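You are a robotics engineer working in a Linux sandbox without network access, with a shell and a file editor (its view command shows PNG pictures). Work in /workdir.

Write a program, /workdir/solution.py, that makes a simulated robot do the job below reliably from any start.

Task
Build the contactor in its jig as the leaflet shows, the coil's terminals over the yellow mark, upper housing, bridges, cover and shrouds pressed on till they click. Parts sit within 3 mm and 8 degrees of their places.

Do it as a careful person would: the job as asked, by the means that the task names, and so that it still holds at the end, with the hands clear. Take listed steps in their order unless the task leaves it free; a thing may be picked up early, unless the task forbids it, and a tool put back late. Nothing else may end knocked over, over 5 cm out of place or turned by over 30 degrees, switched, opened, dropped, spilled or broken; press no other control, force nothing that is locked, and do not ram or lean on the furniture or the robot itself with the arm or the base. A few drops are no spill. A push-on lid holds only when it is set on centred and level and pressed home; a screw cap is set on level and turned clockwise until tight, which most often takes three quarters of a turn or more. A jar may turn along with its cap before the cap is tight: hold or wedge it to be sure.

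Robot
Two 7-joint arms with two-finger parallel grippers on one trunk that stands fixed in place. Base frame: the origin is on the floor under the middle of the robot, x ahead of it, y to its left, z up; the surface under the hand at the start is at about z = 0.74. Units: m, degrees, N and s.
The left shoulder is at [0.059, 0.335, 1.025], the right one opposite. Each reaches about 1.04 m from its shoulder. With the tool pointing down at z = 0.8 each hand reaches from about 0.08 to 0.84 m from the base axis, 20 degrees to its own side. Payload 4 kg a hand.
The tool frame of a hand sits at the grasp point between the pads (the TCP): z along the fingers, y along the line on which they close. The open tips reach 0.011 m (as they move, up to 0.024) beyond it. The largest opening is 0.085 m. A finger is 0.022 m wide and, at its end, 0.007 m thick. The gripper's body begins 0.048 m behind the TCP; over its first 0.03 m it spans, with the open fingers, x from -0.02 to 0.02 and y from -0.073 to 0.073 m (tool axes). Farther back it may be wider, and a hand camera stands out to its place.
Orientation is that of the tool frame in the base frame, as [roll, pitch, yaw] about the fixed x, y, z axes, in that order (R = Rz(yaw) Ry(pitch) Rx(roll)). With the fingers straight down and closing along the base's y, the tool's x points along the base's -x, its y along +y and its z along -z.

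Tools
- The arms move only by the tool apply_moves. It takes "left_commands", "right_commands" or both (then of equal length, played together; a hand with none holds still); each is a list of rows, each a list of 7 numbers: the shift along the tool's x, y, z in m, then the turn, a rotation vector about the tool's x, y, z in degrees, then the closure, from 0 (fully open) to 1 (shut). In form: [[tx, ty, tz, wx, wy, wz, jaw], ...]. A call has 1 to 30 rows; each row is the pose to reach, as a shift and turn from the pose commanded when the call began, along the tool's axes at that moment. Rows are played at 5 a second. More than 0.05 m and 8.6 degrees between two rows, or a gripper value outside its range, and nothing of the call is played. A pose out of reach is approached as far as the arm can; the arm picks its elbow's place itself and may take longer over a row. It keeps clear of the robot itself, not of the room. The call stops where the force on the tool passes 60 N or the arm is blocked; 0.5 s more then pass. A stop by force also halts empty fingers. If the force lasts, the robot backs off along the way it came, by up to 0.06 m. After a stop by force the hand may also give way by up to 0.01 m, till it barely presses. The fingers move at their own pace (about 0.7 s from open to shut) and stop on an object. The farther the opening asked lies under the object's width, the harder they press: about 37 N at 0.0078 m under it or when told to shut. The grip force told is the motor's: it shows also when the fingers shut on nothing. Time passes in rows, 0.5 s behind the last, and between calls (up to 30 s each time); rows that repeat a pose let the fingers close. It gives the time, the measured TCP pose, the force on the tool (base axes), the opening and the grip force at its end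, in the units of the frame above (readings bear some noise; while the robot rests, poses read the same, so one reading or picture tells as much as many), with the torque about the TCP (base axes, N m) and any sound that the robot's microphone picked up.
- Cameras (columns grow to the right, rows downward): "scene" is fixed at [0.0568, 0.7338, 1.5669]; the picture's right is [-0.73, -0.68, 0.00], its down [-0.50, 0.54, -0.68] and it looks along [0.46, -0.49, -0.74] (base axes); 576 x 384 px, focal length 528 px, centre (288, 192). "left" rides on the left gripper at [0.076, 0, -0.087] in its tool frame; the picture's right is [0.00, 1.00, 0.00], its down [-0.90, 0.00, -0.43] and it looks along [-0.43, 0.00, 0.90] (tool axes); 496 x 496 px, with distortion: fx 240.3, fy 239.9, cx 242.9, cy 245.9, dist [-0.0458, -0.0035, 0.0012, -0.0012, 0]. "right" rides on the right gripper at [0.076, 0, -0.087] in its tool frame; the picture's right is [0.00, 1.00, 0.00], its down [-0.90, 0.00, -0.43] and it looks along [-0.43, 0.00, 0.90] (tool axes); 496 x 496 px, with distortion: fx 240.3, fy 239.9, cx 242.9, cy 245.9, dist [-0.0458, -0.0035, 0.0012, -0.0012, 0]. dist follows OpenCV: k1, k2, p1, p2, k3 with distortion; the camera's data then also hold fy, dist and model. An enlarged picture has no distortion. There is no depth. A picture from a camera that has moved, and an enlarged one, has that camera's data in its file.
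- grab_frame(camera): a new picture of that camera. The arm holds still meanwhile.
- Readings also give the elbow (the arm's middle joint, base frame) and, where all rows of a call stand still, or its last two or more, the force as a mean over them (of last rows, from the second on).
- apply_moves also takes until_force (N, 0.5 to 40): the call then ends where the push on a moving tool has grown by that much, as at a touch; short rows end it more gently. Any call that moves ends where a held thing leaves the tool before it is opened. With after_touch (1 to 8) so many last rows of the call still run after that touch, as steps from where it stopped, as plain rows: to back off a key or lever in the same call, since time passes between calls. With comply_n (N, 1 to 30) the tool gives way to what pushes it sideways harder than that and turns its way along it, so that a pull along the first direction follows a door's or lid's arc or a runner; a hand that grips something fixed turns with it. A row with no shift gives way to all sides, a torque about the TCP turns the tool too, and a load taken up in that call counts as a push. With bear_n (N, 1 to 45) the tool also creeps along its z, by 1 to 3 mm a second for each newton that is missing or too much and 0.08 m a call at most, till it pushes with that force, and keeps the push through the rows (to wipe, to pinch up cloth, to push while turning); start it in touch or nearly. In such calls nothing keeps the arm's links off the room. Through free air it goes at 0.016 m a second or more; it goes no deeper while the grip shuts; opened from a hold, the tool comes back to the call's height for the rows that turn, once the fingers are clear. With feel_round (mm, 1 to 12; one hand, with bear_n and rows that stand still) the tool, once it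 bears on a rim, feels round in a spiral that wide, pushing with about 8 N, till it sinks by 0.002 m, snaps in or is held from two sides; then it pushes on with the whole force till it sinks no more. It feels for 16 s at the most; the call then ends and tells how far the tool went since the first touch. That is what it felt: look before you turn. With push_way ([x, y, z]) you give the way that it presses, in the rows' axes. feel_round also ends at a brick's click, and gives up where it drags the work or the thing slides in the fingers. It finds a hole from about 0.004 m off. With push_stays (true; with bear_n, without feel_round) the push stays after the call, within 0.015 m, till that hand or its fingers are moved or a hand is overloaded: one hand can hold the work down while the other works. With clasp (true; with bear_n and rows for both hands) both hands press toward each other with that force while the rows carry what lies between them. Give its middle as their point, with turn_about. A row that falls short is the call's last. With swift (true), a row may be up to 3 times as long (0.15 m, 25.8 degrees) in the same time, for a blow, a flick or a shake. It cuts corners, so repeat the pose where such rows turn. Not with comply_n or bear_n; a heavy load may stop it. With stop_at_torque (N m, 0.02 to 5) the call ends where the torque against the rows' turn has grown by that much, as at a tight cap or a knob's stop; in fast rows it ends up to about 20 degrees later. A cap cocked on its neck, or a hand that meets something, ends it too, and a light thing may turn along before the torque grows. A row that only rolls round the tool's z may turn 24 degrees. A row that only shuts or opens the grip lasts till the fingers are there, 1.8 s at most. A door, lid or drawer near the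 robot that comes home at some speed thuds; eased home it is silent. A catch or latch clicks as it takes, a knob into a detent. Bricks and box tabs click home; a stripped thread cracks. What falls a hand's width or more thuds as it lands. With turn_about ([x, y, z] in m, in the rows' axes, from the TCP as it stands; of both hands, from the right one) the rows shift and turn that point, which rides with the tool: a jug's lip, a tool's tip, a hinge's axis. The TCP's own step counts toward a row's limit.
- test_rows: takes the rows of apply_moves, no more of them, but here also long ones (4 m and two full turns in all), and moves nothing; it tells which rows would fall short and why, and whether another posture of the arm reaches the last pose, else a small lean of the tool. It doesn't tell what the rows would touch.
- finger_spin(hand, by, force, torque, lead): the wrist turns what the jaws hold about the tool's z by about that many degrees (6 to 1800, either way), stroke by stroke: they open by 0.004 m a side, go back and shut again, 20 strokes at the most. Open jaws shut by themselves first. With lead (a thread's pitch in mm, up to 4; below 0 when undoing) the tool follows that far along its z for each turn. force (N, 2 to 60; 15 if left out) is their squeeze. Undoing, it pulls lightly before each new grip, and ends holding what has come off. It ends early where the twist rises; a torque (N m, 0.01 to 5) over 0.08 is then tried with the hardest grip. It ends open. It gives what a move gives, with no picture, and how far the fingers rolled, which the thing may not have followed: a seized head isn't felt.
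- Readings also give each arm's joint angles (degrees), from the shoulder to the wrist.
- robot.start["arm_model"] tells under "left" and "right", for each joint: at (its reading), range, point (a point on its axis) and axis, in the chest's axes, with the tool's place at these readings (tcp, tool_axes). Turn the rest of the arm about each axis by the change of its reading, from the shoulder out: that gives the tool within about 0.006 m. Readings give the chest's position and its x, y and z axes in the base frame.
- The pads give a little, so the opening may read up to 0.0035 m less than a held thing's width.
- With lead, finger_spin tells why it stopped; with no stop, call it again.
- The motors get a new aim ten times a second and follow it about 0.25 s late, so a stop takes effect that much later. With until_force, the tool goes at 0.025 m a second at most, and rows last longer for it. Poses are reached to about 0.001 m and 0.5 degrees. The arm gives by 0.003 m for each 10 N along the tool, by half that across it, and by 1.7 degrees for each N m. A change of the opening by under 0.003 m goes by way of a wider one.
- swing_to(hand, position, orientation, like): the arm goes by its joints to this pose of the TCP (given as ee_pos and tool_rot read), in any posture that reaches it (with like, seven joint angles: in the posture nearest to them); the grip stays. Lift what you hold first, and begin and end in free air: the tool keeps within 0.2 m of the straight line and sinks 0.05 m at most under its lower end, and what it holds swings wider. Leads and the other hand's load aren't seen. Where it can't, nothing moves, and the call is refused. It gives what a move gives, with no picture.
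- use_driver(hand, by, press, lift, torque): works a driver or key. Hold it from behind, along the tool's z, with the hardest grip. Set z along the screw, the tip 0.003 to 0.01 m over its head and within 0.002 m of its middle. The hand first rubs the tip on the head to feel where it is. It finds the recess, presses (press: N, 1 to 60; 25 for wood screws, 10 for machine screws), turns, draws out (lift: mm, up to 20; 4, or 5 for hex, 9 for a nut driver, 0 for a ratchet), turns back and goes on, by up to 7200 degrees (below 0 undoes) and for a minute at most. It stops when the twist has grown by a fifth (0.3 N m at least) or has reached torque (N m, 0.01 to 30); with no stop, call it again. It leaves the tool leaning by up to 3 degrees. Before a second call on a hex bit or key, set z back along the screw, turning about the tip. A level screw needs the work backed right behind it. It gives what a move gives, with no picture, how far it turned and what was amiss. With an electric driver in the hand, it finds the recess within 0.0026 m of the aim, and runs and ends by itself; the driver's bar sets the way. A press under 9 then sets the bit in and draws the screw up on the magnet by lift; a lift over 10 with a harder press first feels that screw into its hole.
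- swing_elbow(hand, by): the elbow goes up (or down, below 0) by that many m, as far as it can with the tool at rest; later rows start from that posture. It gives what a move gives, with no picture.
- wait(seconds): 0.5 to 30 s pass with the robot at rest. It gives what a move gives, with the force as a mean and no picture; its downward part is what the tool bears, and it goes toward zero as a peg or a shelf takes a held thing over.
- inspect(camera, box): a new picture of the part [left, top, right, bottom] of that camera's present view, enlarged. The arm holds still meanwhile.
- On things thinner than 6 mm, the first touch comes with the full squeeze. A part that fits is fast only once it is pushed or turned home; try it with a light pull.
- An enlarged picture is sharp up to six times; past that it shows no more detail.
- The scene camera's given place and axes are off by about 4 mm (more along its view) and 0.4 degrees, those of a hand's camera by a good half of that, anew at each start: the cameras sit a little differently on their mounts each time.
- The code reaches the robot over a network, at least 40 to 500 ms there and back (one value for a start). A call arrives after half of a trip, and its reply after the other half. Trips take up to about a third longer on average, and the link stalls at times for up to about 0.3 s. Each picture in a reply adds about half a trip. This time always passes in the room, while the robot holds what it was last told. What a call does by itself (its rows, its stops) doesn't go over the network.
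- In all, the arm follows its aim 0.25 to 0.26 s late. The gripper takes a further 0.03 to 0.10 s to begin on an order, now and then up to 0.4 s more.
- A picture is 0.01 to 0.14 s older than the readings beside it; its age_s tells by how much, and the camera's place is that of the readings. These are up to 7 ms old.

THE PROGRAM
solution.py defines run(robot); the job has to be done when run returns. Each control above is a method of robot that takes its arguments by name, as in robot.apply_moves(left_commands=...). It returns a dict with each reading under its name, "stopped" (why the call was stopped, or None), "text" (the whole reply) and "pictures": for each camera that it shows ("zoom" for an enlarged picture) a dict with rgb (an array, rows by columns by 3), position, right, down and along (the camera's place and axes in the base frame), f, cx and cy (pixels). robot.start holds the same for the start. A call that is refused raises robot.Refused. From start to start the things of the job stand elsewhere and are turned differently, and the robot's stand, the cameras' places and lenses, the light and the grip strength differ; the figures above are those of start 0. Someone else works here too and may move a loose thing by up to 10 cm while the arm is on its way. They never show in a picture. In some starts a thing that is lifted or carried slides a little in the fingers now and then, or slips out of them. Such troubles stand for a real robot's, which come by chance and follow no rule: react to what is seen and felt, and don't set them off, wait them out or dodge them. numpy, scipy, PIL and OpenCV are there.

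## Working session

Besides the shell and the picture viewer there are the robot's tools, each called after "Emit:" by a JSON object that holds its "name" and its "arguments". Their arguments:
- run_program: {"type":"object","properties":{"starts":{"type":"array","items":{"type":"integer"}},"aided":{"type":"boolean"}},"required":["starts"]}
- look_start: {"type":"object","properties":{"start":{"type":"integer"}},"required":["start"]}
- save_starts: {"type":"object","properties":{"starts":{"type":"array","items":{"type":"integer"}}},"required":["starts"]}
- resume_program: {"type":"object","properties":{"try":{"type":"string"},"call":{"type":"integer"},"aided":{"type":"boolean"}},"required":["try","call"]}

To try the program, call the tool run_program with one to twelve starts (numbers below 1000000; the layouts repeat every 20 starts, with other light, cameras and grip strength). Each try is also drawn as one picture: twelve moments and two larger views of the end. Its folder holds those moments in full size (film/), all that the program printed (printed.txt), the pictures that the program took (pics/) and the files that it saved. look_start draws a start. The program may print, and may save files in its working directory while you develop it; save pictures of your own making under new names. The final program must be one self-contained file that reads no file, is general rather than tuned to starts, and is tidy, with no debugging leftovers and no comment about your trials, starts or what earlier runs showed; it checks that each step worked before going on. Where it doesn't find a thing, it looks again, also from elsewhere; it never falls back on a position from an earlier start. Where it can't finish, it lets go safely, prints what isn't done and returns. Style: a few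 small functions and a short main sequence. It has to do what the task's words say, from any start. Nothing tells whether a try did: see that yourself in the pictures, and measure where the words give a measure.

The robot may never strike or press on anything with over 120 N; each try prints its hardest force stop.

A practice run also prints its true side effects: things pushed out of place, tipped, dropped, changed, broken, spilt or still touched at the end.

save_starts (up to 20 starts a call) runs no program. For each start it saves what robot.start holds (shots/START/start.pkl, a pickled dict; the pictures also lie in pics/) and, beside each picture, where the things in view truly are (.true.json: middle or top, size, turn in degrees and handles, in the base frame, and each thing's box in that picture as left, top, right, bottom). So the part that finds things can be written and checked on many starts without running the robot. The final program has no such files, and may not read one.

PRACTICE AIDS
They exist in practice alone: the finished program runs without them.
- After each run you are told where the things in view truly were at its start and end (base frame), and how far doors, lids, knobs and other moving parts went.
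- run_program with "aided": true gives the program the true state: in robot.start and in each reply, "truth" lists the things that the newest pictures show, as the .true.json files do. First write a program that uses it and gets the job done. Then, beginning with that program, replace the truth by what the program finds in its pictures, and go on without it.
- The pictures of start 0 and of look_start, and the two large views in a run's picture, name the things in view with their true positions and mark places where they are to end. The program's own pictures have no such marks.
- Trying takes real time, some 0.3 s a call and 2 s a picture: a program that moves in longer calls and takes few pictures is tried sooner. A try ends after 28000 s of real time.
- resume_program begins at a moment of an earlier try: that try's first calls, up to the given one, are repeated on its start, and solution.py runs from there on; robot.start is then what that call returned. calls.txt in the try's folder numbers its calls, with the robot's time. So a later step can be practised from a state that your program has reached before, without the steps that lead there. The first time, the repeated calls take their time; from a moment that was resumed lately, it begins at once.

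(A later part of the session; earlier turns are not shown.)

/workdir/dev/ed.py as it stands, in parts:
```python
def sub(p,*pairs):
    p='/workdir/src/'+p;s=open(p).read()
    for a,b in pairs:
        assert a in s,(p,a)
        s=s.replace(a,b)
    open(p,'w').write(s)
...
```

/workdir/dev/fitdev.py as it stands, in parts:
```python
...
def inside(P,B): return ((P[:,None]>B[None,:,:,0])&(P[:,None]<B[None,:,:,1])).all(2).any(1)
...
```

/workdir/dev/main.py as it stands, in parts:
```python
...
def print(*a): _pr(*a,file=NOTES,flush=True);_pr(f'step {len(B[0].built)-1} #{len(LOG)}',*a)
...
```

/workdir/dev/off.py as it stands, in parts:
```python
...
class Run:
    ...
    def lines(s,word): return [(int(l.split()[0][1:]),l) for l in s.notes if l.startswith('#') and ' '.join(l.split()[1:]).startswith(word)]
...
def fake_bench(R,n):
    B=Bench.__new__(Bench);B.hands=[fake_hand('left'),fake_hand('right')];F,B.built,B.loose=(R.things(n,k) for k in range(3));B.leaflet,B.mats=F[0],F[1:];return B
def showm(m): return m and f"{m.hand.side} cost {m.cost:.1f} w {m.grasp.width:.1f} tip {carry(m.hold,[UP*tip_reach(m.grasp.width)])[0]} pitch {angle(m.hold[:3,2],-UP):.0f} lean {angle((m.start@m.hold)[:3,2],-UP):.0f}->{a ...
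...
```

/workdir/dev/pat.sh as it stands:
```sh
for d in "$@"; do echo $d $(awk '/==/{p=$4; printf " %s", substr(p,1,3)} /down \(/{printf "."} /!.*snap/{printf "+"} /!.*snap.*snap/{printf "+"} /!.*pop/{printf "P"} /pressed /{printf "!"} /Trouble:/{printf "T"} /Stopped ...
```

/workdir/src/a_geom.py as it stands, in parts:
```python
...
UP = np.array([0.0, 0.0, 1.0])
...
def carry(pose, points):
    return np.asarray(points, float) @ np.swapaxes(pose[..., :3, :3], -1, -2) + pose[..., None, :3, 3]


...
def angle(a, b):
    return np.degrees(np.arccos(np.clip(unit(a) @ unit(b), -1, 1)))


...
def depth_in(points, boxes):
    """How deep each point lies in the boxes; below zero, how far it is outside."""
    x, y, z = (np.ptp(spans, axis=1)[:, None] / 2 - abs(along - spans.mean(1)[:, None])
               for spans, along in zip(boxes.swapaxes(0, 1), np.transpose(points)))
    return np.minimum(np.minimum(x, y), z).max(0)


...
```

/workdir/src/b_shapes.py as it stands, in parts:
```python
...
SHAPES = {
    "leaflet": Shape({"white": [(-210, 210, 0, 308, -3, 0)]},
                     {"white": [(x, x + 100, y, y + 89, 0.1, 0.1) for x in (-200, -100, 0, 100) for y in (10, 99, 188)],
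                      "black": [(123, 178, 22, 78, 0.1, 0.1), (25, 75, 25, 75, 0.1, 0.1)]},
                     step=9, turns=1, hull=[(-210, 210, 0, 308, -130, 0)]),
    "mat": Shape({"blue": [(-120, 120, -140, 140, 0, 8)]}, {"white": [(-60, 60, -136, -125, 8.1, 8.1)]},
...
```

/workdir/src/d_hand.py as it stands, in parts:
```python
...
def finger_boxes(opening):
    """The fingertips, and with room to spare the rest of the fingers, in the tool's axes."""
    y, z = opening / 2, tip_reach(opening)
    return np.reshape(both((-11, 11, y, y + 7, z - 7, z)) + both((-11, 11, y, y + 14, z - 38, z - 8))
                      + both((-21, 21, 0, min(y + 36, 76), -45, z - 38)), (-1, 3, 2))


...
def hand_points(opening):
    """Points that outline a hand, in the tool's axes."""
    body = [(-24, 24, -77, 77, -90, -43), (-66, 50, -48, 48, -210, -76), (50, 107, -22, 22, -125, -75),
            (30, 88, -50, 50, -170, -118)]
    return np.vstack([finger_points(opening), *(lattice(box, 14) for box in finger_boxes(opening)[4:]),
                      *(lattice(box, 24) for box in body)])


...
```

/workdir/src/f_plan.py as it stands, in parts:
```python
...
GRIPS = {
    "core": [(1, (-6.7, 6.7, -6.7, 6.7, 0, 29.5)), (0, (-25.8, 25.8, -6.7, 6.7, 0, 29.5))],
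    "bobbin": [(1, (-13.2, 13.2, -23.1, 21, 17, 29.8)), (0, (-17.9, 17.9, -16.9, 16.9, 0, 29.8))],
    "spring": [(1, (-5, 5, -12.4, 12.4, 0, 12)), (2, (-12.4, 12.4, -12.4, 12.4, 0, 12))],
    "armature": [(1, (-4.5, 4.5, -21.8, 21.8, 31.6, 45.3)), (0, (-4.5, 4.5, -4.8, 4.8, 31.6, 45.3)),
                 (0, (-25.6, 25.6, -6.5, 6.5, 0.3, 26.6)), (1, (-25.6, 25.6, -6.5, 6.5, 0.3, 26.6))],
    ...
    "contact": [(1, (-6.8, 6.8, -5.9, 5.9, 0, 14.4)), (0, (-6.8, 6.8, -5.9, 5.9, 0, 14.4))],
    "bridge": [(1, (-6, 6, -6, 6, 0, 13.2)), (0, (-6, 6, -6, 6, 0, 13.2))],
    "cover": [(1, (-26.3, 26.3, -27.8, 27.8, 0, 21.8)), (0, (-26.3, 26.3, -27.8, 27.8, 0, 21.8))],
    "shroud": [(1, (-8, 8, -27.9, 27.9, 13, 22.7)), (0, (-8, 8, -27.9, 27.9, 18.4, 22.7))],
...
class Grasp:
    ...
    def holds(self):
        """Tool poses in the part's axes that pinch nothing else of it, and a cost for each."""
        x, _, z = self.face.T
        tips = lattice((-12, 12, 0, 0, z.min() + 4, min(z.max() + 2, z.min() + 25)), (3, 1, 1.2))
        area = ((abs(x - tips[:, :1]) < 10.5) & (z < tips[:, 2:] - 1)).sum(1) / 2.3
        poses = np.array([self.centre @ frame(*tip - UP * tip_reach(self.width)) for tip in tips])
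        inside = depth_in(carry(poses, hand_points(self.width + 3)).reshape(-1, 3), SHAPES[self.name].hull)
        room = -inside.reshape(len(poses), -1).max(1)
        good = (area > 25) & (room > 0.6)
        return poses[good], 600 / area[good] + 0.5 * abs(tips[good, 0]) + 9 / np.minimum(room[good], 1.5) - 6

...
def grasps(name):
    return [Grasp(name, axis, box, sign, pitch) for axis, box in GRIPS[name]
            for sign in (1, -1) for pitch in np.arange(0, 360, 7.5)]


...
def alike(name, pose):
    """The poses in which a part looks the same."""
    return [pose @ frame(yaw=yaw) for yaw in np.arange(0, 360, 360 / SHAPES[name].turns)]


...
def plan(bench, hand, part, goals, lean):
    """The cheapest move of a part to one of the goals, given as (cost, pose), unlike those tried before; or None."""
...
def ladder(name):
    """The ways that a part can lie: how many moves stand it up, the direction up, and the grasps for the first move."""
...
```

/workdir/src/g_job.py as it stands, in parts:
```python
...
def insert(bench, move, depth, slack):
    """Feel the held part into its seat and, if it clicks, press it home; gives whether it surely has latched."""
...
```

```bash
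cd /workdir; bash dev/pat.sh runs/034*; for r in 1 4; do echo; grep -v '   step\|swung\|FELL\|TB' runs/034_start$r/notes.txt | cut -c1-190 | awk '/== 1 /,/== 2 /' | head -42; done
```

```text
runs/034_start1 cor. bobTL???d. spr. armTL???T??T??T??T??T??T??T??T??T??T??T??T??T #365 real 2378.00 cpu 538.37 MB 796
runs/034_start18 cor. bobTL?d. spr. armTL?? (mo errT??T?dTd.d. hou+. con. con.. con. con. conTL???d.. con. briTL???dT?+. briT+. briTT?T???T??T??T??T??T??T??T??T??T??T??T #733 real 5119.03 cpu 1020.71 MB 1050
runs/034_start206 cor. bobTL???ddd. spr. arm?TL?. houTd+. con. cond. cond. con.TL???d. conTL???TP+P+.TdP+.TdP+.......TdP+.......TdP+.TTL??dP+.TdP+.TdP+.TdP+.......TdP+.Td #360 real 3674.58 cpu 497.97 MB 1037
runs/034_start4 cor. bobTL???d. spr. armTL???T??T??T??T??T??T??T??T??T??T??T??T??T #363 real 2520.54 cpu 539.66 MB 804

#43 == 1 bobbin 253.30
#43 host core [0.1 0.2 0.  0.  0.  0. ]
#45 yellow 129.98 0.00
#45 flat None 0.21 0.46
#45 close <bobbin 0.47 (491.4 100.5 760.9) yaw 118.9 tilt 12.0> <bobbin 0.46 (489.4 99.1 759.6) yaw -61.3 tilt 11.1>
#45 plan True (left 6.65 44.10 [[ 0.  -1.1 15. ]] 0.00 0.00)
#46 last look 0.69 0.64
#46 picked 45.00 44.10 [ 0.   0.2 -0.8] [-0.1  0.2 -0.3 -0.3  0.1  0.2]
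#47 FORCED DROP
Trouble: forced drop
#47 lost <bobbin 0.00 (492.8 -17.1 839.8) yaw -89.9 tilt 0.2> 0.00
#47 host core [ 0.1  0.1  0.  -0.   0.   0. ]
#48 search bobbin [491.4  32.9 755.9] 1 37
#50 yellow 0.00 0.00
#50 flat 748.00 -0.04 0.11
#50 close <bobbin 0.45 (571.1 131.9 770.7) yaw 91.2 tilt 159.7> <bobbin 0.11 (565.2 132.6 774.7) yaw 91.2 tilt 163.9>
#52 yellow 0.00 0.00
#52 flat 748.00 -0.05 0.11
#52 close <bobbin 0.44 (430.7 132.6 759.0) yaw 92.2 tilt 163.8> <bobbin 0.11 (428.7 135.4 748.5) yaw 90.7 tilt 165.2>
#54 yellow 0.00 0.00
#54 flat 748.00 -0.08 0.09
#54 close <bobbin 0.43 (491.3 131.8 767.1) yaw 91.1 tilt 168.1> <bobbin 0.09 (478.7 135.5 753.0) yaw 91.2 tilt 169.2>
#74 search bobbin [491.4  32.9 755.9] 18 489
#76 yellow 0.00 0.00
#76 flat 748.00 0.02 0.12
#76 close <bobbin 0.54 (574.6 336.9 759.5) yaw -178.9 tilt 170.4> <bobbin 0.02 (576.7 325.2 763.9) yaw -178.9 tilt 180.0>
#78 yellow 0.00 0.00
#78 flat 748.00 -0.05 0.14
#78 close <bobbin 0.53 (576.7 138.1 765.9) yaw 91.1 tilt 173.2> <bobbin 0.14 (579.1 140.5 754.0) yaw 0.7 tilt 166.8>
#80 yellow 0.00 0.00
#80 flat 748.00 -0.12 0.02
#80 close <bobbin 0.52 (338.2 135.8 758.5) yaw 1.5 tilt 171.3> <bobbin 0.02 (337.2 139.3 754.9) yaw 1.4 tilt 170.0>
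#80 search bobbin [491.4  32.9 755.9] 18 35
#82 yellow 175.57 0.00
#82 flat 740.00 0.07 0.56
#82 close <bobbin 0.59 (493.1 -16.7 801.8) yaw -91.2 tilt 2.6> <bobbin 0.56 (493.1 -16.6 801.0) yaw -91.4 tilt 1.2>
#82 plan False (right 3.18 44.10 [[ 0.  -1.1 15. ]] 0.00 0.00)
#83 last look 0.76 0.12
#83 picked 44.80 44.10 [ 0.2 -0.5  0. ] [-0.2  0.2 -0.3 -0.1 -0.  -0.1]
#84 set down [ 1.3  1.8  0.2 -0.2 -0.3 -0.3] [ 0.5 -0.2  0. ]
#84 host core [-0.   0.1  0.  -0.   0.  -0.1]
#86 yellow 154.38 0.00

#43 == 1 bobbin 234.20
#43 host core [-0.3  0.1 -0.   0.   0.  -0.6]
#45 yellow 133.34 0.00
#45 flat 748.00 0.43 0.42
#45 close <bobbin 0.51 (479.2 292.2 763.9) yaw -119.1 tilt 2.2> <bobbin 0.43 (478.9 293.1 764.0) yaw -119.1 tilt 0.0>
#45 plan True (left 4.31 44.10 [[ 0.  -1.1 15. ]] 0.00 0.00)
#46 last look 0.69 0.30
#46 picked 44.50 44.10 [0.4 1.1 1.1] [-0.1  0.6 -0.4  0.3 -0.1 -0.3]
#47 FORCED DROP
Trouble: forced drop
#47 lost <bobbin 0.00 (593.8 83.2 839.8) yaw -90.8 tilt 0.1> 0.00
#47 host core [-0.2  0.1 -0.   0.   0.  -0.3]
#48 search bobbin [569.7 127.  756. ] 1 41
#50 yellow 0.00 0.00
#50 flat 748.00 0.02 0.19
#50 close <bobbin 0.54 (620.7 241.8 768.9) yaw 86.7 tilt 159.7> <bobbin 0.19 (613.8 250.4 755.6) yaw 90.4 tilt 165.6>
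#52 yellow 0.00 0.00
#52 flat 748.00 -0.08 0.10
#52 close <bobbin 0.48 (444.6 246.4 759.8) yaw -0.8 tilt 157.6> <bobbin 0.10 (452.7 250.6 752.1) yaw 90.4 tilt 161.7>
#54 yellow 0.00 0.00
#54 flat 748.00 -0.09 0.07
#54 close <bobbin 0.45 (506.6 241.3 768.7) yaw 91.3 tilt 164.2> <bobbin 0.07 (504.2 246.5 755.9) yaw 90.5 tilt 167.9>
#56 yellow 0.00 0.00
#56 flat 748.00 0.07 0.20
#56 close <bobbin 0.40 (629.2 246.9 761.0) yaw -8.6 tilt 162.2> <bobbin 0.20 (627.8 261.5 753.8) yaw -4.2 tilt 159.7>
#76 search bobbin [569.7 127.  756. ] 18 488
#78 yellow 0.00 0.00
#78 flat 748.00 -0.03 0.13
#78 close <bobbin 0.43 (674.3 -286.9 755.9) yaw 90.0 tilt 163.5> <bobbin 0.13 (676.7 -275.7 751.9) yaw 90.6 tilt 174.0>
#78 search bobbin [569.7 127.  756. ] 18 35
#80 yellow 0.00 80.07
#80 flat 740.00 0.04 0.51
#80 close <bobbin 0.76 (592.4 84.2 803.9) yaw 89.7 tilt 175.7> <bobbin 0.51 (593.9 84.1 799.3) yaw 89.9 tilt 178.7>
#80 plan False (left 185.66 44.10 [[-6.1 -1.1 28. ]] 150.00 109.99)
#81 last look 0.91 0.75
#81 picked 44.80 44.10 [-0.5  0.3 -0.1] [-0.2  0.2 -0.6 -0.  -0.   0.1]
#82 set down [ 0.2 -0.4 -1.  -0.1  0.1  0.3] [-0.2 -0.3 -0.6]
#82 host core [-0.1  0.1 -0.   0.   0.  -0.2]
#84 yellow 81.84 0.00
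#84 flat 748.00 0.55 0.58
#84 close <bobbin 1.00 (542.1 277.0 770.2) yaw -119.7 tilt 109.9> <bobbin 0.55 (543.0 278.9 765.9) yaw -31.2 tilt 90.0>
#86 placed core 0.51 [ 0.6  0.5 -0.8  1.5 -0.6  1.4]
```

View /workdir/runs/034_start1/film.png

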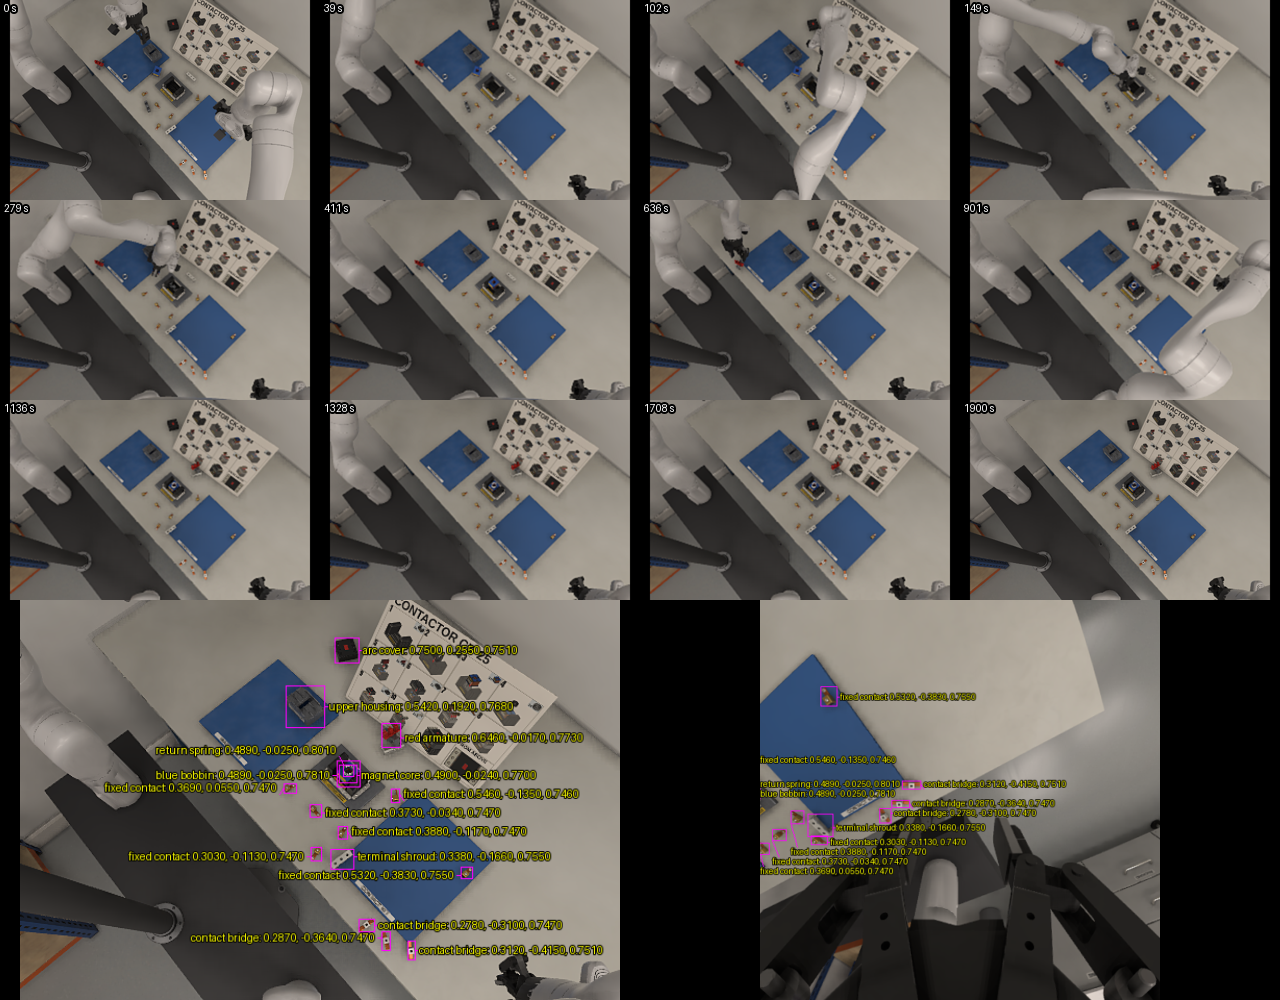

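```bash
cd /workdir; grep -v '   step\|swung\|FELL\|TB\|host\|yellow\| flat ' runs/034_start206/notes.txt | cut -c1-175 | awk '/== 8 /,/#247/' | head -64
```

```text
#162 == 8 contact 1116.50
#164 close <contact 0.57 (381.0 -260.7 745.9) yaw 34.6 tilt 0.6> <contact 0.55 (380.7 -259.7 747.2) yaw 32.7 tilt 0.0>
#164 plan True (right 24.34 11.80 [[-2.6  0.  10.4]] 7.50 0.00)
#165 last look 0.73 0.42
#165 picked 13.30 11.80 [ 0.1 -0.4 -1. ] [-0.2  0.3  0.2 -0.1 -0.1  0.3]
#167 in hand 13.30 -1.00 0.44 0.39
#167 down (0 0) [-2.   1.2  7.7  0.4 -0.1 -0.1] [-0.1 -2.  10.7]
Trouble: the contact has slipped out
#167 lost <contact 0.00 (607.2 -45.6 841.1) yaw -90.2 tilt 0.2> 0.00
#168 search contact [571.4 -80.5 747.2] 1 49
#170 close <contact 0.41 (620.6 -220.3 758.1) yaw -175.4 tilt 98.1> <contact -0.14 (611.4 -220.0 747.8) yaw 173.0 tilt 106.7>
#172 close <contact 0.40 (636.0 -217.7 751.1) yaw -158.7 tilt 118.7> <contact -0.12 (630.3 -208.4 748.9) yaw 4.3 tilt 82.8>
#192 search contact [571.4 -80.5 747.2] 18 498
#192 search contact [571.4 -80.5 747.2] 18 43
#194 close <contact 0.57 (607.8 -46.6 833.9) yaw -92.2 tilt 107.4> <contact 0.58 (607.9 -46.8 835.9) yaw -90.0 tilt 32.3>
#194 plan False (right 25.76 13.60 [[ 0.  -5.3  4.2]] 22.50 10.00)
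#195 last look 0.78 0.58
#195 picked 14.30 13.60 [-0.2 -1.   0.4] [ 0.3 -0.   0.6  0.   0.  -0.1]
#196 set down [-1.5 -0.1  0.8 -0.2  0.3 -0.3] [-0.2  0.5  0.6]
#198 close <contact 1.00 (540.5 -258.8 756.8) yaw -0.3 tilt 10.2> <contact 0.55 (540.5 -259.5 755.2) yaw -1.9 tilt 0.0>
#200 placed contact 0.55 [ 1.3  0.5  0.5  1.6  0.4 -0.4]
#200 placed contact 0.52 [-0.7 -1.1  0.2 -2.5  1.1  2. ]
#200 placed contact 0.56 [ 0.4  0.5  0.4 -0.2  1.6 -0.7]
#200 plan True (right 14.91 11.80 [[-3.   0.   9.3]] 0.00 0.00)
#201 last look 0.76 0.73
#201 picked 13.00 11.80 [ 0.6 -0.2  0.3] [-0.1 -0.  -0.1 -0.2 -0.2  0.2]
#203 in hand 13.00 0.00 0.64 0.64
#203 down (0 0) [ 0.   0.3 -0.1 -0.2  0.1  0. ] [0.  0.1 5.6]
#205 placed contact 0.57 [ 0.   0.5  0.3 -0.2  1.1  0.8]
#205 == 9 contact 1389.70
#207 close <contact 0.63 (502.7 -401.0 755.0) yaw -1.7 tilt 1.8> <contact 0.54 (502.3 -400.5 755.2) yaw -0.6 tilt 0.0>
#207 plan True (right 42.32 13.60 [[ 0.   4.1 13. ]] 22.50 0.00)
#208 last look 0.75 0.20
#208 picked 13.90 13.60 [0.2 0.1 0.8] [-0.5  0.3 -0.4  0.3 -0.1 -0.2]
#209 FORCED DROP
Trouble: forced drop
#209 lost <contact 0.00 (601.3 -97.1 878.5) yaw 89.6 tilt 0.2> 0.00
#210 search contact [ 584.2 -144.1  747.2] 1 49
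#230 search contact [ 584.2 -144.1  747.2] 18 498
#230 search contact [ 584.2 -144.1  747.2] 18 43
#232 close <contact 0.63 (585.5 -97.9 837.2) yaw 94.3 tilt 92.3> <contact 0.58 (573.1 -100.8 832.8) yaw 89.2 tilt 2.9>
#234 close <contact 0.54 (544.1 -108.4 762.6) yaw 37.2 tilt 86.5> <contact 0.24 (540.6 -107.2 751.6) yaw -88.5 tilt 71.9>
#236 close <contact 0.69 (574.6 -106.8 848.8) yaw 65.9 tilt 84.4> <contact 0.57 (573.9 -100.5 833.4) yaw 89.0 tilt 3.1>
#238 close <contact 0.52 (573.6 -38.6 789.7) yaw -93.4 tilt 93.0> <contact 0.14 (561.8 -49.3 789.9) yaw 3.2 tilt 90.3>
Trouble: no contact is to be seen
#240 close <contact 0.68 (580.5 -479.5 748.7) yaw -165.7 tilt 0.5> <contact 0.55 (580.1 -479.5 747.2) yaw -165.3 tilt 0.0>
#242 placed contact 0.56 [ 0.8 -0.3  0.9 -2.5  2.3  1.2]
#242 placed contact 0.54 [-0.6  0.2  0.5 -0.3  0.7  1.6]
#242 placed contact 0.58 [ 0.3 -0.6  0.8 -3.2  2.6  0.4]
#242 placed contact 0.62 [ 0.4  0.6 -0.2 -0.9 -1.9 -0.6]
#242 plan True (right 44.11 13.60 [[ 0.   4.1 13. ]] 22.50 0.00)
#243 last look 0.74 0.45
#243 picked 14.10 13.60 [-0.3  0.9  0.5] [ 0.5  0.  -0.  -0.1 -0.   0.2]
#245 in hand 14.10 0.00 0.69 0.69
#245 ! 1600.10 pop 
#245 ! 1604.10 snap 
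#245 ! 1605.10 pop 
#245 ! 1607.40 snap stopped in row 3 (right hand): the force on the tool changed by as much as was asked; the 
#245 down (0 0) [-0.  -0.7 10.8 -0.2  0.  -0.2] [0.  0.4 2.9]
#246 in hand 14.10 6.00 0.59 -0.22
Trouble: the contact has slid in the fingers
#246 set down [-0.5 -0.2 -6.1 -0.   0.  -0.2] [ 0.1 -0.4 -0.1]
#248 close <contact 1.00 (541.5 -260.4 749.1) yaw 19.8 tilt 0.0> <contact 0.53 (542.1 -260.1 755.2) yaw 20.3 tilt 0.0>
#250 placed contact 0.62 [ 0.4  0.8  0.3  4.2  1.5 -0.8]
```

```bash
cd /workdir; grep -v '   step\|swung\|FELL\|TB\|host\|yellow\| flat ' runs/034_start18/notes.txt | cut -c1-175 | awk '/== 3 /,/== 4 /' | head -60; echo ....;  grep -v '   step\|swung\|FELL\|TB\|host\|yellow\| flat \|placed contact' runs/034_start18/notes.txt | cut -c1-175 | awk '/== 11 /,/#375/' | head -75
```

```text
#68 == 3 armature 405.50
#70 close <armature 0.59 (433.9 308.3 776.4) yaw 17.4 tilt 2.8> <armature 0.46 (433.3 308.7 774.0) yaw 16.4 tilt 0.0>
#70 plan True (left 7.52 9.00 [[ 0.   0.  33.1]] 0.00 0.00)
#71 last look 0.63 0.12
#71 picked 10.10 9.00 [ 0.4 -0.3  0.6] [-0.5  0.5  1.  -0.4  0.2  0. ]
#72 FORCED DROP
Trouble: forced drop
#72 lost <armature 0.00 (582.7 27.8 872.8) yaw 89.5 tilt 0.2> 0.10
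#73 search armature [559.2  72.  766.3] 1 48
#75 close <armature 0.61 (671.9 74.7 760.8) yaw 87.3 tilt 59.3> <armature 0.47 (671.3 74.7 759.0) yaw 87.6 tilt 58.8>
#77 placed spring -0.07 [ 0.4 -0.9  0.8  0.2 -2.3 -5.9]
The spring does not seem to sit in its place.
#79 close <spring 1.00 (588.6 25.4 801.0) yaw -90.5 tilt 0.0> <spring 0.20 (581.8 28.4 813.8) yaw -3.1 tilt 4.2>
#80 search spring [588.6  25.4 801. ] 1 47
#82 close <spring 0.57 (623.6 -65.8 753.8) yaw 101.3 tilt 90.1> <spring 0.53 (626.4 -65.6 752.4) yaw -0.1 tilt 90.0>
#82 plan False (right 158.97 12.00 [[1.4 0.  6. ]] 90.00 90.00)
#83 last look 0.66 1.33
#83 picked 12.10 12.00 [0.  0.  0.3] [-0.3  0.4 -0.4  0.   0.1 -0. ]
Trouble: OpenCV(4.12.0) /io/opencv/modules/imgproc/src/smooth.dispatch.cpp:293: error: (-215:Assertion failed) ksize.width > 0 && ksize.width % 2 == 1 && ksize.height > 0 && k

#86 close <spring 0.53 (626.4 -65.6 752.4) yaw -0.1 tilt 90.0> <spring 0.24 (629.0 -59.1 752.7) yaw -179.3 tilt 90.0>
#87 search spring [626.4 -65.6 752.4] 1 48
#89 close <spring 0.53 (694.6 -180.9 753.9) yaw -174.2 tilt 107.8> <spring 0.38 (699.1 -178.7 752.5) yaw 43.7 tilt 103.5>
#91 close <spring 0.42 (583.0 -112.1 752.8) yaw 95.3 tilt 112.0> <spring 0.22 (578.6 -110.6 754.4) yaw 168.8 tilt 93.4>
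#93 close <spring 0.41 (674.3 -111.0 759.5) yaw -91.0 tilt 85.4> <spring 0.22 (668.3 -110.5 753.3) yaw 164.9 tilt 94.3>
#95 close <spring 0.41 (646.6 -111.8 753.5) yaw 93.8 tilt 112.0> <spring 0.25 (631.1 -110.2 747.1) yaw 73.8 tilt 101.3>
#115 search spring [626.4 -65.6 752.4] 18 503
#117 close <spring 0.42 (700.3 -170.5 751.0) yaw 69.4 tilt 89.9> <spring 0.45 (697.5 -178.1 753.8) yaw 41.8 tilt 103.9>
#117 plan False (right 179.71 12.00 [[ 7.2 -0.   6. ]] 90.00 90.00)
#118 last look 0.58 4.80
Trouble: the spring is no longer where it was
#119 search spring [ 697.5 -178.1  753.8] 1 45
#121 close <spring 0.64 (687.4 -260.8 759.7) yaw 40.6 tilt 89.9> <spring 0.55 (687.5 -260.4 760.4) yaw -47.7 tilt 90.0>
#121 plan False (right 160.83 24.80 [[-7.  0.  6.]] 90.00 90.00)
#122 last look 0.56 0.24
#122 picked 24.50 24.80 [-0.3 -0.1 -0.5] [ 0.2  0.4  0.1  0.2  0.1 -0. ]
#123 set down [ 0.1  0.4  0.1  0.3 -0.1 -0. ] [0.4 0.4 0.9]
#125 close <spring 1.00 (512.6 -159.5 760.5) yaw -79.7 tilt 90.1> <spring 0.60 (512.8 -159.5 760.4) yaw -85.4 tilt 90.0>
#125 plan True (right 59.57 24.80 [[-2.1  0.   8.1]] 37.50 0.00)
#126 last look 0.55 0.44
#126 picked 24.40 24.80 [-0.1 -1.9  0.1] [ 0.4  0.4 -0.3  0.  -0.1 -0.3]
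#128 in hand 24.40 -3.20 0.39 0.25
Trouble: the spring has slid in the fingers
#128 set down [-2.4  1.6 -0.6  0.2  0.2  0.2] [ 0.4 -0.5 -0.2]
#130 close <spring 1.00 (510.2 -158.7 753.4) yaw 20.2 tilt 0.3> <spring 0.60 (510.6 -158.9 754.0) yaw 11.4 tilt 0.0>
#132 placed bobbin 0.57 [-0.6  0.4  0.6 -1.4  1.5 -0. ]
#132 plan True (right 10.09 24.80 [[0.  0.  4.7]] 0.00 0.00)
#133 last look 0.66 0.39
#133 picked 24.40 24.80 [-0.2 -0.5  0.1] [ 0.5  0.  -1.4  0.   0.1 -0.2]
#135 in hand 24.40 0.00 0.24 0.24
#135 down (0 0) [-0.2  0.3 -0.1 -0.1 -0.4  0. ] [0.2 1.  6.9]
#137 placed spring 0.63 [ 0.8 -0.1  0.8  0.5 -0.1 -0.6]
#139 close <armature 0.47 (671.3 74.7 759.0) yaw 87.6 tilt 58.8> <armature 0.47 (671.7 74.8 759.0) yaw 87.0 tilt 58.8>
#139 plan False (left 158.72 51.20 [[ 0.  -2.  12.3]] 60.00 58.84)
#140 last look 0.63 0.24
#140 picked 51.90 51.20 [ 0.   0.  -0.6] [ 0.3 -0.2 -1.1  0.1  0.   0.1]
#141 set down [-0.   1.4 -0.9  0.2  0.  -0. ] [-0.6 -0.1  0.4]
#143 close <armature 1.00 (584.7 255.7 767.7) yaw -0.0 tilt 59.0> <armature 0.49 (584.7 256.0 767.0) yaw 0.2 tilt 58.8>
#143 plan True (left 18.96 51.20 [[ 0.  -1.5 19. ]] 15.00 0.00)
#144 last look 0.71 0.41
....
#250 == 11 bridge 1516.20
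#252 close <bridge 0.75 (604.6 -121.6 755.0) yaw -123.6 tilt 4.7> <bridge 0.61 (604.2 -121.5 753.9) yaw 56.8 tilt 5.3>
#252 plan True (right 10.15 12.00 [[0.  0.  5.8]] 0.00 0.00)
#253 last look 0.82 0.50
#253 picked 12.20 12.00 [-0.7  0.4 -0.6] [ 0.4  0.9 -0.8 -0.1  0.1 -0.3]
#254 FORCED DROP
Trouble: forced drop
#254 lost <bridge 0.00 (600.5 39.6 887.7) yaw 90.5 tilt 0.3> 0.00
#255 search bridge [601.7 -10.3 746.6] 1 49
#275 search bridge [601.7 -10.3 746.6] 18 504
#277 close <bridge 0.50 (427.4 -220.5 766.1) yaw -105.1 tilt 61.1> <bridge 0.21 (427.8 -223.9 754.0) yaw 90.1 tilt 90.0>
#279 close <bridge 0.48 (428.8 -238.9 756.1) yaw -77.1 tilt 51.6> <bridge 0.25 (427.5 -228.1 747.2) yaw 99.5 tilt 106.6>
#281 close <bridge 0.48 (428.6 -257.8 758.0) yaw -77.1 tilt 50.6> <bridge 0.16 (432.2 -259.7 761.3) yaw 66.3 tilt 108.8>
#281 search bridge [601.7 -10.3 746.6] 18 43
#283 close <bridge 0.66 (592.4 38.6 841.0) yaw 102.4 tilt 90.5> <bridge 0.63 (591.5 39.0 838.7) yaw -79.8 tilt 166.1>
#283 plan False (left 334.34 12.00 [[-2.7  0.   4.1]] 172.50 180.00)
#284 last look 0.73 0.44
#284 picked 11.80 12.00 [ 0.7  0.4 -0.3] [ 0.4 -0.1  0.1  0.   0.1  0.1]
#285 set down [ 0.7 -1.   0.1  0.1  0.3  0. ] [0.2 0.3 0.4]
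#287 close <bridge 0.75 (683.7 -171.8 755.4) yaw 100.3 tilt 1.1> <bridge 0.59 (684.2 -171.7 754.6) yaw -79.3 tilt 0.0>
The contact does not seem to sit in its place.
#291 close <contact 1.00 (573.0 -2.2 833.6) yaw 90.3 tilt 0.0> <contact 0.54 (572.5 -1.6 832.4) yaw 89.7 tilt 2.4>
#295 close <bridge 0.59 (684.2 -171.7 754.6) yaw -79.3 tilt 0.0> <bridge 0.64 (684.2 -171.9 754.6) yaw 100.4 tilt 0.0>
#295 plan True (right 7.58 12.00 [[0.  0.  5.8]] 0.00 0.00)
#296 last look 0.01 0.46
Trouble: the bridge is no longer where it was
#297 search bridge [ 684.2 -171.9  754.6] 1 45
#299 close <bridge 0.76 (590.7 -193.9 754.2) yaw 127.5 tilt 2.3> <bridge 0.64 (591.3 -194.1 754.6) yaw 127.9 tilt 0.0>
#299 plan True (right 7.58 12.00 [[0.  0.  5.8]] 0.00 0.00)
#300 last look 0.76 0.17
#300 picked 11.80 12.00 [-0.6 -0.1  1.4] [-0.4 -0.3 -0.4  0.1  0.1  0.1]
#302 in hand 11.80 -0.20 0.70 0.70
#302 ! 1773.40 snap 
#302 down (0 0) [ 1.3  0.2 -0.2 -0.2 -0.   0.3] [-0.8 -1.1  3. ]
#304 == 12 bridge 1779.20
#306 close <bridge 1.00 (528.7 240.6 754.5) yaw 90.0 tilt 179.7> <bridge 0.58 (528.6 240.7 754.6) yaw 89.2 tilt 180.0>
#306 plan False (left 221.71 12.00 [[ 0.  -0.   6.6]] 150.00 110.00)
#307 last look 0.73 0.05
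#307 picked 22.50 12.00 [ 0.   0.  -0.6] [ 0.7 -0.  -7.  -0.   0.4 -0.2]
Trouble: the fingers missed the bridge
#309 close <bridge 0.73 (502.0 -324.6 755.9) yaw 156.6 tilt 0.9> <bridge 0.63 (502.3 -324.9 754.6) yaw 156.8 tilt 0.0>
#309 plan True (right 10.82 12.00 [[0.  3.  5.8]] 0.00 0.00)
#310 last look 0.75 0.51
#310 picked 12.30 12.00 [-1.   0.1  0. ] [-0.4  0.1 -0.1 -0.  -0.  -0.1]
#312 in hand 12.30 0.00 0.63 0.63
#312 ! 1847.40 snap 
#312 down (0 0) [-0.   0.3 -1.9 -0.1 -0.4  0. ] [0.4 0.5 1.3]
#314 == 13 bridge 1853.60
#316 close <bridge 0.58 (528.6 240.7 754.6) yaw 89.2 tilt 180.0> <bridge 0.56 (527.8 240.4 754.6) yaw 89.4 tilt 180.0>
#316 plan False (left 221.71 12.00 [[ 0.  -0.   6.6]] 150.00 110.00)
#317 last look 0.75 0.26
#317 picked 22.50 12.00 [0.  0.3 0.5] [-0.   0.  -7.  -0.1 -0.   0.1]
Trouble: the fingers missed the bridge
#319 close <bridge 0.56 (527.8 240.4 754.6) yaw 89.4 tilt 180.0> <bridge 0.52 (527.4 240.0 754.6) yaw 89.8 tilt 180.0>
#319 plan False (left 246.71 12.00 [[ 0.  -0.   6.6]] 150.00 110.00)
#320 last look 0.63 0.64
#320 picked 22.50 12.00 [ 0.1  1.2 -0.1] [ 0.2  0.2 -6.5 -0.1  0.  -0.2]
Trouble: the fingers missed the bridge
#322 close <bridge 0.52 (527.4 240.0 754.6) yaw 89.8 tilt 180.0> <bridge 0.55 (525.4 240.0 754.6) yaw -89.7 tilt 180.0>
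#323 search bridge [527.4 240.  754.6] 1 49
#325 close <bridge 0.73 (524.7 240.2 747.3) yaw -89.8 tilt 177.4> <bridge 0.56 (525.5 240.1 754.6) yaw -89.9 tilt 180.0>
#327 close <bridge 0.54 (450.5 277.6 758.3) yaw 80.5 tilt 63.1> <bridge 0.21 (452.5 272.7 761.5) yaw -87.9 tilt 82.1>
#329 close <bridge 0.54 (444.3 303.9 758.8) yaw 80.1 tilt 61.5> <bridge 0.41 (439.5 317.0 768.5) yaw 122.2 tilt 101.4>
#329 plan False (left 363.61 12.00 [[4.6 0.  2.6]] 127.50 160.00)
#330 last look 0.32 0.80
Trouble: the bridge is no longer where it was
#331 search bridge [439.5 317.  768.5] 1 49
#333 close <bridge 0.69 (527.6 237.6 747.4) yaw 88.6 tilt 13.7> <bridge 0.56 (525.5 239.8 754.6) yaw -89.8 tilt 180.0>
#335 close <bridge 0.65 (525.5 237.0 760.6) yaw 82.1 tilt 136.8> <bridge 0.57 (525.4 240.0 754.6) yaw -90.0 tilt 180.0>
#337 close <bridge 0.56 (440.2 311.7 759.0) yaw 101.5 tilt 59.4> <bridge 0.16 (440.8 302.3 754.0) yaw -70.9 tilt 90.0>
#339 close <bridge 0.50 (450.7 271.3 765.6) yaw 95.3 tilt 55.7> <bridge 0.20 (448.4 276.8 754.0) yaw -75.2 tilt 90.0>
#359 search bridge [439.5 317.  768.5] 18 504
#361 close <bridge 0.66 (525.2 241.1 757.2) yaw 73.5 tilt 61.0> <bridge 0.56 (525.8 240.0 754.6) yaw 90.1 tilt 180.0>
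#363 close <bridge 0.48 (428.2 -257.6 759.0) yaw -76.7 tilt 50.1> <bridge 0.19 (430.5 -259.7 754.0) yaw -89.9 tilt 90.0>
#365 close <bridge 0.47 (428.7 -227.8 757.0) yaw -76.3 tilt 55.4> <bridge 0.22 (427.5 -230.7 748.6) yaw 98.3 tilt 106.7>
```

```bash
cd /workdir; cp -r src src_v8; cat > dev/t_holds.py <<'E'
import sys;sys.path.insert(0,'/workdir/dev')
from off import *
for name in GRIPS:
    sh=SHAPES[name];rows={}
    for k,g in enumerate(grasps(name)):
        P,c=g.holds
        if len(P):
            d=depth_in(carry(inv(P),sh.edges).reshape(-1,3),finger_boxes(g.width+3)).reshape(len(P),-1).max(1)
            r=rows.setdefault(k//96,[0,0,set()]);r[0]+=len(P);r[1]+=(d>0).sum()
            if (d>0).any(): r[2].add(int(round(angle(P[0,:3,2],-UP))))
    print(name,{k:(a,int(b),sorted(s)) for k,(a,b,s) in rows.items()})
    print('   ',[(m,np.round(u,1).tolist(),len(g)) for m,u,g in ladder(name)],'of',len(sh.ups))
E
python dev/t_holds.py | cut -c1-420
```

```text
core {0: (13040, 448, [45, 53, 60, 68, 75, 83, 97, 105, 112, 120, 127, 135]), 1: (13624, 0, [])}
    [(0, [0.0, 0.0, 1.0], 20), (1, [-1.0, 0.0, 0.0], 8), (1, [0.0, -1.0, 0.0], 7), (1, [0.0, 1.0, 0.0], 7), (1, [1.0, 0.0, 0.0], 8), (2, [0.0, 0.0, -1.0], 32)] of 6
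bobbin {0: (13316, 312, [127, 135, 142, 150, 157, 165]), 1: (14712, 0, [])}
    [(0, [0.0, 0.0, 1.0], 20), (1, [-1.0, 0.0, 0.0], 8), (1, [0.0, -1.0, 0.0], 8), (1, [0.0, 1.0, 0.1], 8), (1, [1.0, 0.0, 0.0], 8), (2, [0.0, 0.0, -1.0], 28)] of 6
spring {0: (8136, 0, []), 1: (14896, 0, [])}
    [(0, [0.0, 0.0, 1.0], 10), (1, [-1.0, 0.0, 0.0], 7), (1, [1.0, 0.0, 0.0], 7), (2, [-0.8, -0.6, 0.0], 16), (2, [-0.8, 0.6, 0.0], 16), (2, [-0.6, -0.8, 0.0], 14), (2, [-0.6, 0.8, 0.0], 14), (2, [0.0, -1.0, 0.0], 8), (2, [0.0, 1.0, 0.0], 8), (2, [0.6, -0.8, 0.0], 14), (2, [0.6, 0.8, 0.0], 14), (2, [0.8, -0.6, 0.0], 16), (2, [0.8, 0.6, 0.0], 16)] of 13
armature {0: (5276, 320, [105, 112, 120, 127, 135, 142, 150, 157, 165, 172]), 1: (1708, 4, [112]), 2: (10568, 836, [0, 8, 15, 23, 30, 38, 45, 53, 60, 68, 75]), 3: (9402, 64, [23, 38, 45, 60, 75])}
    [(0, [0.0, 0.0, 1.0], 30), (1, [-1.0, 0.0, 0.0], 16), (1, [0.0, -0.9, 0.5], 20), (1, [0.0, 0.9, 0.5], 20), (1, [1.0, 0.0, 0.0], 16), (2, [-0.8, -0.4, -0.5], 28), (2, [-0.8, 0.4, -0.5], 28), (2, [-0.7, 0.0, -0.7], 27), (2, [-0.7, -0.7, -0.2], 34), (2, [-0.7, 0.7, -0.2], 34), (2, [-0.7, -0.7, 0.0], 14), (2, [-0.7, 0.7, 0.0], 14), (2, [0.0, 0.0, -1.0], 6), (2, [0.7, -0.7, 0.0], 14), (2, [0.7, 0.7, 0.0], 14), (2, [0.
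housing {0: (11272, 0, []), 1: (11928, 656, [90])}
    [(0, [0.0, 0.0, 1.0], 10), (1, [-1.0, 0.0, 0.0], 8), (1, [1.0, 0.0, 0.0], 8), (2, [0.0, -1.0, 0.0], 16), (2, [0.0, 0.0, -1.0], 8), (2, [0.0, 1.0, 0.0], 16)] of 6
contact {0: (11076, 0, []), 1: (2952, 798, [0, 8, 15, 23, 30, 38, 45, 53, 112, 120, 127, 135, 142, 150, 157, 165, 172, 180])}
    [(0, [0.0, 0.0, 1.0], 20), (1, [0.0, -1.0, 0.0], 7), (1, [0.0, 1.0, 0.0], 7), (1, [1.0, 0.0, 0.0], 7), (2, [0.0, 0.0, -1.0], 7), (3, [-0.6, 0.0, -0.8], 27)] of 6
bridge {0: (9742, 0, []), 1: (2222, 844, [0, 8, 15, 23, 30, 38, 45, 53, 60, 68, 75, 105, 112, 120, 127, 135, 142, 150, 157, 165, 172, 180])}
    [(0, [0.0, 0.0, 1.0], 20), (1, [0.0, -1.0, 0.0], 5), (1, [0.0, 1.0, 0.0], 5), (2, [0.0, 0.0, -1.0], 4)] of 4
cover {0: (13356, 0, []), 1: (13036, 0, [])}
    [(0, [0.0, 0.0, 1.0], 20), (1, [-1.0, 0.0, 0.0], 8), (1, [0.0, -1.0, 0.0], 8), (1, [0.0, 1.0, 0.0], 8), (1, [1.0, 0.0, 0.0], 8), (2, [0.0, 0.0, -1.0], 12)] of 6
shroud {0: (9804, 0, []), 1: (8800, 160, [142, 150, 157, 165])}
    [(0, [0.0, 0.0, 1.0], 20), (1, [-1.0, 0.0, 0.0], 1), (1, [-1.0, 0.0, 0.2], 3), (1, [0.0, -1.0, 0.0], 8), (1, [0.0, -1.0, 0.0], 8), (1, [0.0, 1.0, 0.0], 8), (1, [0.0, 1.0, 0.0], 8), (1, [1.0, 0.0, 0.2], 3), (1, [1.0, 0.0, 0.0], 1), (2, [0.0, 0.0, -1.0], 14)] of 10
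```

```bash
cd /workdir; cat > dev/t_replan.py <<'E'
import sys;sys.path.insert(0,'/workdir/dev')
from off import *
from multiprocessing import Pool
cv2.setNumThreads(1)
def job(run):
    R=Run(run);out=[]
    seats={}
    for l in R.L:
        if 'seat' in l: seats.setdefault(sum(t[3]==1 for t in l['things'])-1,(l['name'],np.array(l['seat'])))
    for n,l in R.lines('plan True'):
        B=fake_bench(R,n+1);B.tried=[];k=len(B.built)
        if k not in seats: continue
        name,seat=seats[k];part=B.loose[0]
        if part.name!=name: continue
        hand=min(B.hands,key=lambda h:norm(part.middle-h.shoulder))
        m=plan(B,hand,part,[(0,g) for g in alike(name,seat)],40)
        old=float(l.split()[4]);w=float(l.split()[5])
        out.append('same' if m and abs(m.cost-old)<0.3 and abs(m.grasp.width-w)<.1 else f'{run} {name} {l[:70]} -> {showm(m)}')
    return out
with Pool(2) as P: O=sum(P.map(job,sys.argv[1:],1),[])
print(O.count('same'));print('\n'.join(o for o in O if o!='same'))
E
python - <<'E'
import sys;sys.path.insert(0,'dev')
from ed import *
sub('f_plan.py',('''        inside = depth_in(carry(poses, hand_points(self.width + 3)).reshape(-1, 3), SHAPES[self.name].hull)
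        room = -inside.reshape(len(poses), -1).max(1)
        good = (area > 25) & (room > 0.6)
''','''        shape = SHAPES[self.name]
        room = -depth_in(carry(poses, hand_points(self.width + 3)).reshape(-1, 3), shape.hull)
        room = room.reshape(len(poses), -1).min(1)
        pierced = depth_in(carry(inv(poses), shape.edges).reshape(-1, 3), finger_boxes(self.width + 3)[:2]) > 0
        good = (area > 25) & (room > 0.6) & ~pierced.reshape(len(poses), -1).any(1)
'''),
('''    "bridge": [(1, (-6, 6, -6, 6, 0, 13.2)), (0, (-6, 6, -6, 6, 0, 13.2))],
''','''    "bridge": [(1, (-6, 6, -6, 6, 0, 13.2)), (0, (-6, 6, -6, 6, 0, 13.2)), (0, (-19.5, 19.5, -4.3, 4.3, 0.9, 4.1))],
'''))
E
python dev/t_holds.py | cut -c1-330; time python dev/t_replan.py $(cd runs; ls -d 033* | grep -v 206) | cut -c1-220
```

```text
core {0: (13040, 448, [45, 53, 60, 68, 75, 83, 97, 105, 112, 120, 127, 135]), 1: (13624, 0, [])}
    [(0, [0.0, 0.0, 1.0], 20), (1, [-1.0, 0.0, 0.0], 8), (1, [0.0, -1.0, 0.0], 7), (1, [0.0, 1.0, 0.0], 7), (1, [1.0, 0.0, 0.0], 8), (2, [0.0, 0.0, -1.0], 32)] of 6
bobbin {0: (13316, 312, [127, 135, 142, 150, 157, 165]), 1: (14712, 0, [])}
    [(0, [0.0, 0.0, 1.0], 20), (1, [-1.0, 0.0, 0.0], 8), (1, [0.0, -1.0, 0.0], 8), (1, [0.0, 1.0, 0.1], 8), (1, [1.0, 0.0, 0.0], 8), (2, [0.0, 0.0, -1.0], 28)] of 6
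spring {0: (8136, 0, []), 1: (14896, 0, [])}
    [(0, [0.0, 0.0, 1.0], 10), (1, [-1.0, 0.0, 0.0], 7), (1, [1.0, 0.0, 0.0], 7), (2, [-0.8, -0.6, 0.0], 16), (2, [-0.8, 0.6, 0.0], 16), (2, [-0.6, -0.8, 0.0], 14), (2, [-0.6, 0.8, 0.0], 14), (2, [0.0, -1.0, 0.0], 8), (2, [0.0, 1.0, 0.0], 8), (2, [0.6, -0.8, 0.0], 14), (2, [0.6, 0.8, 0.0], 14), (2, [0.8, -0.6, 0.0], 16), (2, [0.
armature {0: (5276, 320, [105, 112, 120, 127, 135, 142, 150, 157, 165, 172]), 1: (1708, 4, [112]), 2: (10568, 836, [0, 8, 15, 23, 30, 38, 45, 53, 60, 68, 75]), 3: (9354, 16, [38, 45])}
    [(0, [0.0, 0.0, 1.0], 30), (1, [-1.0, 0.0, 0.0], 16), (1, [0.0, -0.9, 0.5], 20), (1, [0.0, 0.9, 0.5], 20), (1, [1.0, 0.0, 0.0], 16), (2, [-0.8, -0.4, -0.5], 28), (2, [-0.8, 0.4, -0.5], 28), (2, [-0.7, 0.0, -0.7], 27), (2, [-0.7, -0.7, -0.2], 34), (2, [-0.7, 0.7, -0.2], 34), (2, [-0.7, -0.7, 0.0], 14), (2, [-0.7, 0.7, 0.0], 1
housing {0: (11272, 0, []), 1: (11928, 656, [90])}
    [(0, [0.0, 0.0, 1.0], 10), (1, [-1.0, 0.0, 0.0], 8), (1, [1.0, 0.0, 0.0], 8), (2, [0.0, -1.0, 0.0], 16), (2, [0.0, 0.0, -1.0], 8), (2, [0.0, 1.0, 0.0], 16)] of 6
contact {0: (11076, 0, []), 1: (2542, 388, [112, 120, 127, 135, 142, 150, 157, 165, 172, 180])}
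    [(0, [0.0, 0.0, 1.0], 20), (1, [0.0, -1.0, 0.0], 7), (1, [0.0, 1.0, 0.0], 7), (1, [1.0, 0.0, 0.0], 7), (2, [0.0, 0.0, -1.0], 7), (3, [-0.6, 0.0, -0.8], 21)] of 6
bridge {0: (9742, 0, []), 1: (1674, 296, [105, 112, 120, 127, 135, 142, 150, 157, 165, 172, 180]), 2: (2770, 0, [])}
    [(0, [0.0, 0.0, 1.0], 20), (1, [0.0, -1.0, 0.0], 5), (1, [0.0, 1.0, 0.0], 5), (2, [0.0, 0.0, -1.0], 14)] of 4
cover {0: (13356, 0, []), 1: (13036, 0, [])}
    [(0, [0.0, 0.0, 1.0], 20), (1, [-1.0, 0.0, 0.0], 8), (1, [0.0, -1.0, 0.0], 8), (1, [0.0, 1.0, 0.0], 8), (1, [1.0, 0.0, 0.0], 8), (2, [0.0, 0.0, -1.0], 12)] of 6
shroud {0: (9804, 0, []), 1: (8800, 160, [142, 150, 157, 165])}
    [(0, [0.0, 0.0, 1.0], 20), (1, [-1.0, 0.0, 0.0], 1), (1, [-1.0, 0.0, 0.2], 3), (1, [0.0, -1.0, 0.0], 8), (1, [0.0, -1.0, 0.0], 8), (1, [0.0, 1.0, 0.0], 8), (1, [0.0, 1.0, 0.0], 8), (1, [1.0, 0.0, 0.2], 3), (1, [1.0, 0.0, 0.0], 1), (2, [0.0, 0.0, -1.0], 14)] of 10
109
033_start216 shroud #191 plan True (right 28.28 55.80 [[ 5.3  0.  14.5]] 15.00 0.00) -> right cost 13.4 w 55.8 tip [ 6.   0.  12.1] pitch 0 lean 9->0 goal tilt 0
033_start217 armature #76 plan True (left 30.00 13.00 [[-14.2   0.   17.1]] 37.50 0.00) -> left cost 31.2 w 13.0 tip [-15.82   0.    14.36] pitch 38 lean 52->37 goal tilt 0
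real	1m0.006s
user	1m44.139s
sys	0m4.224s
```

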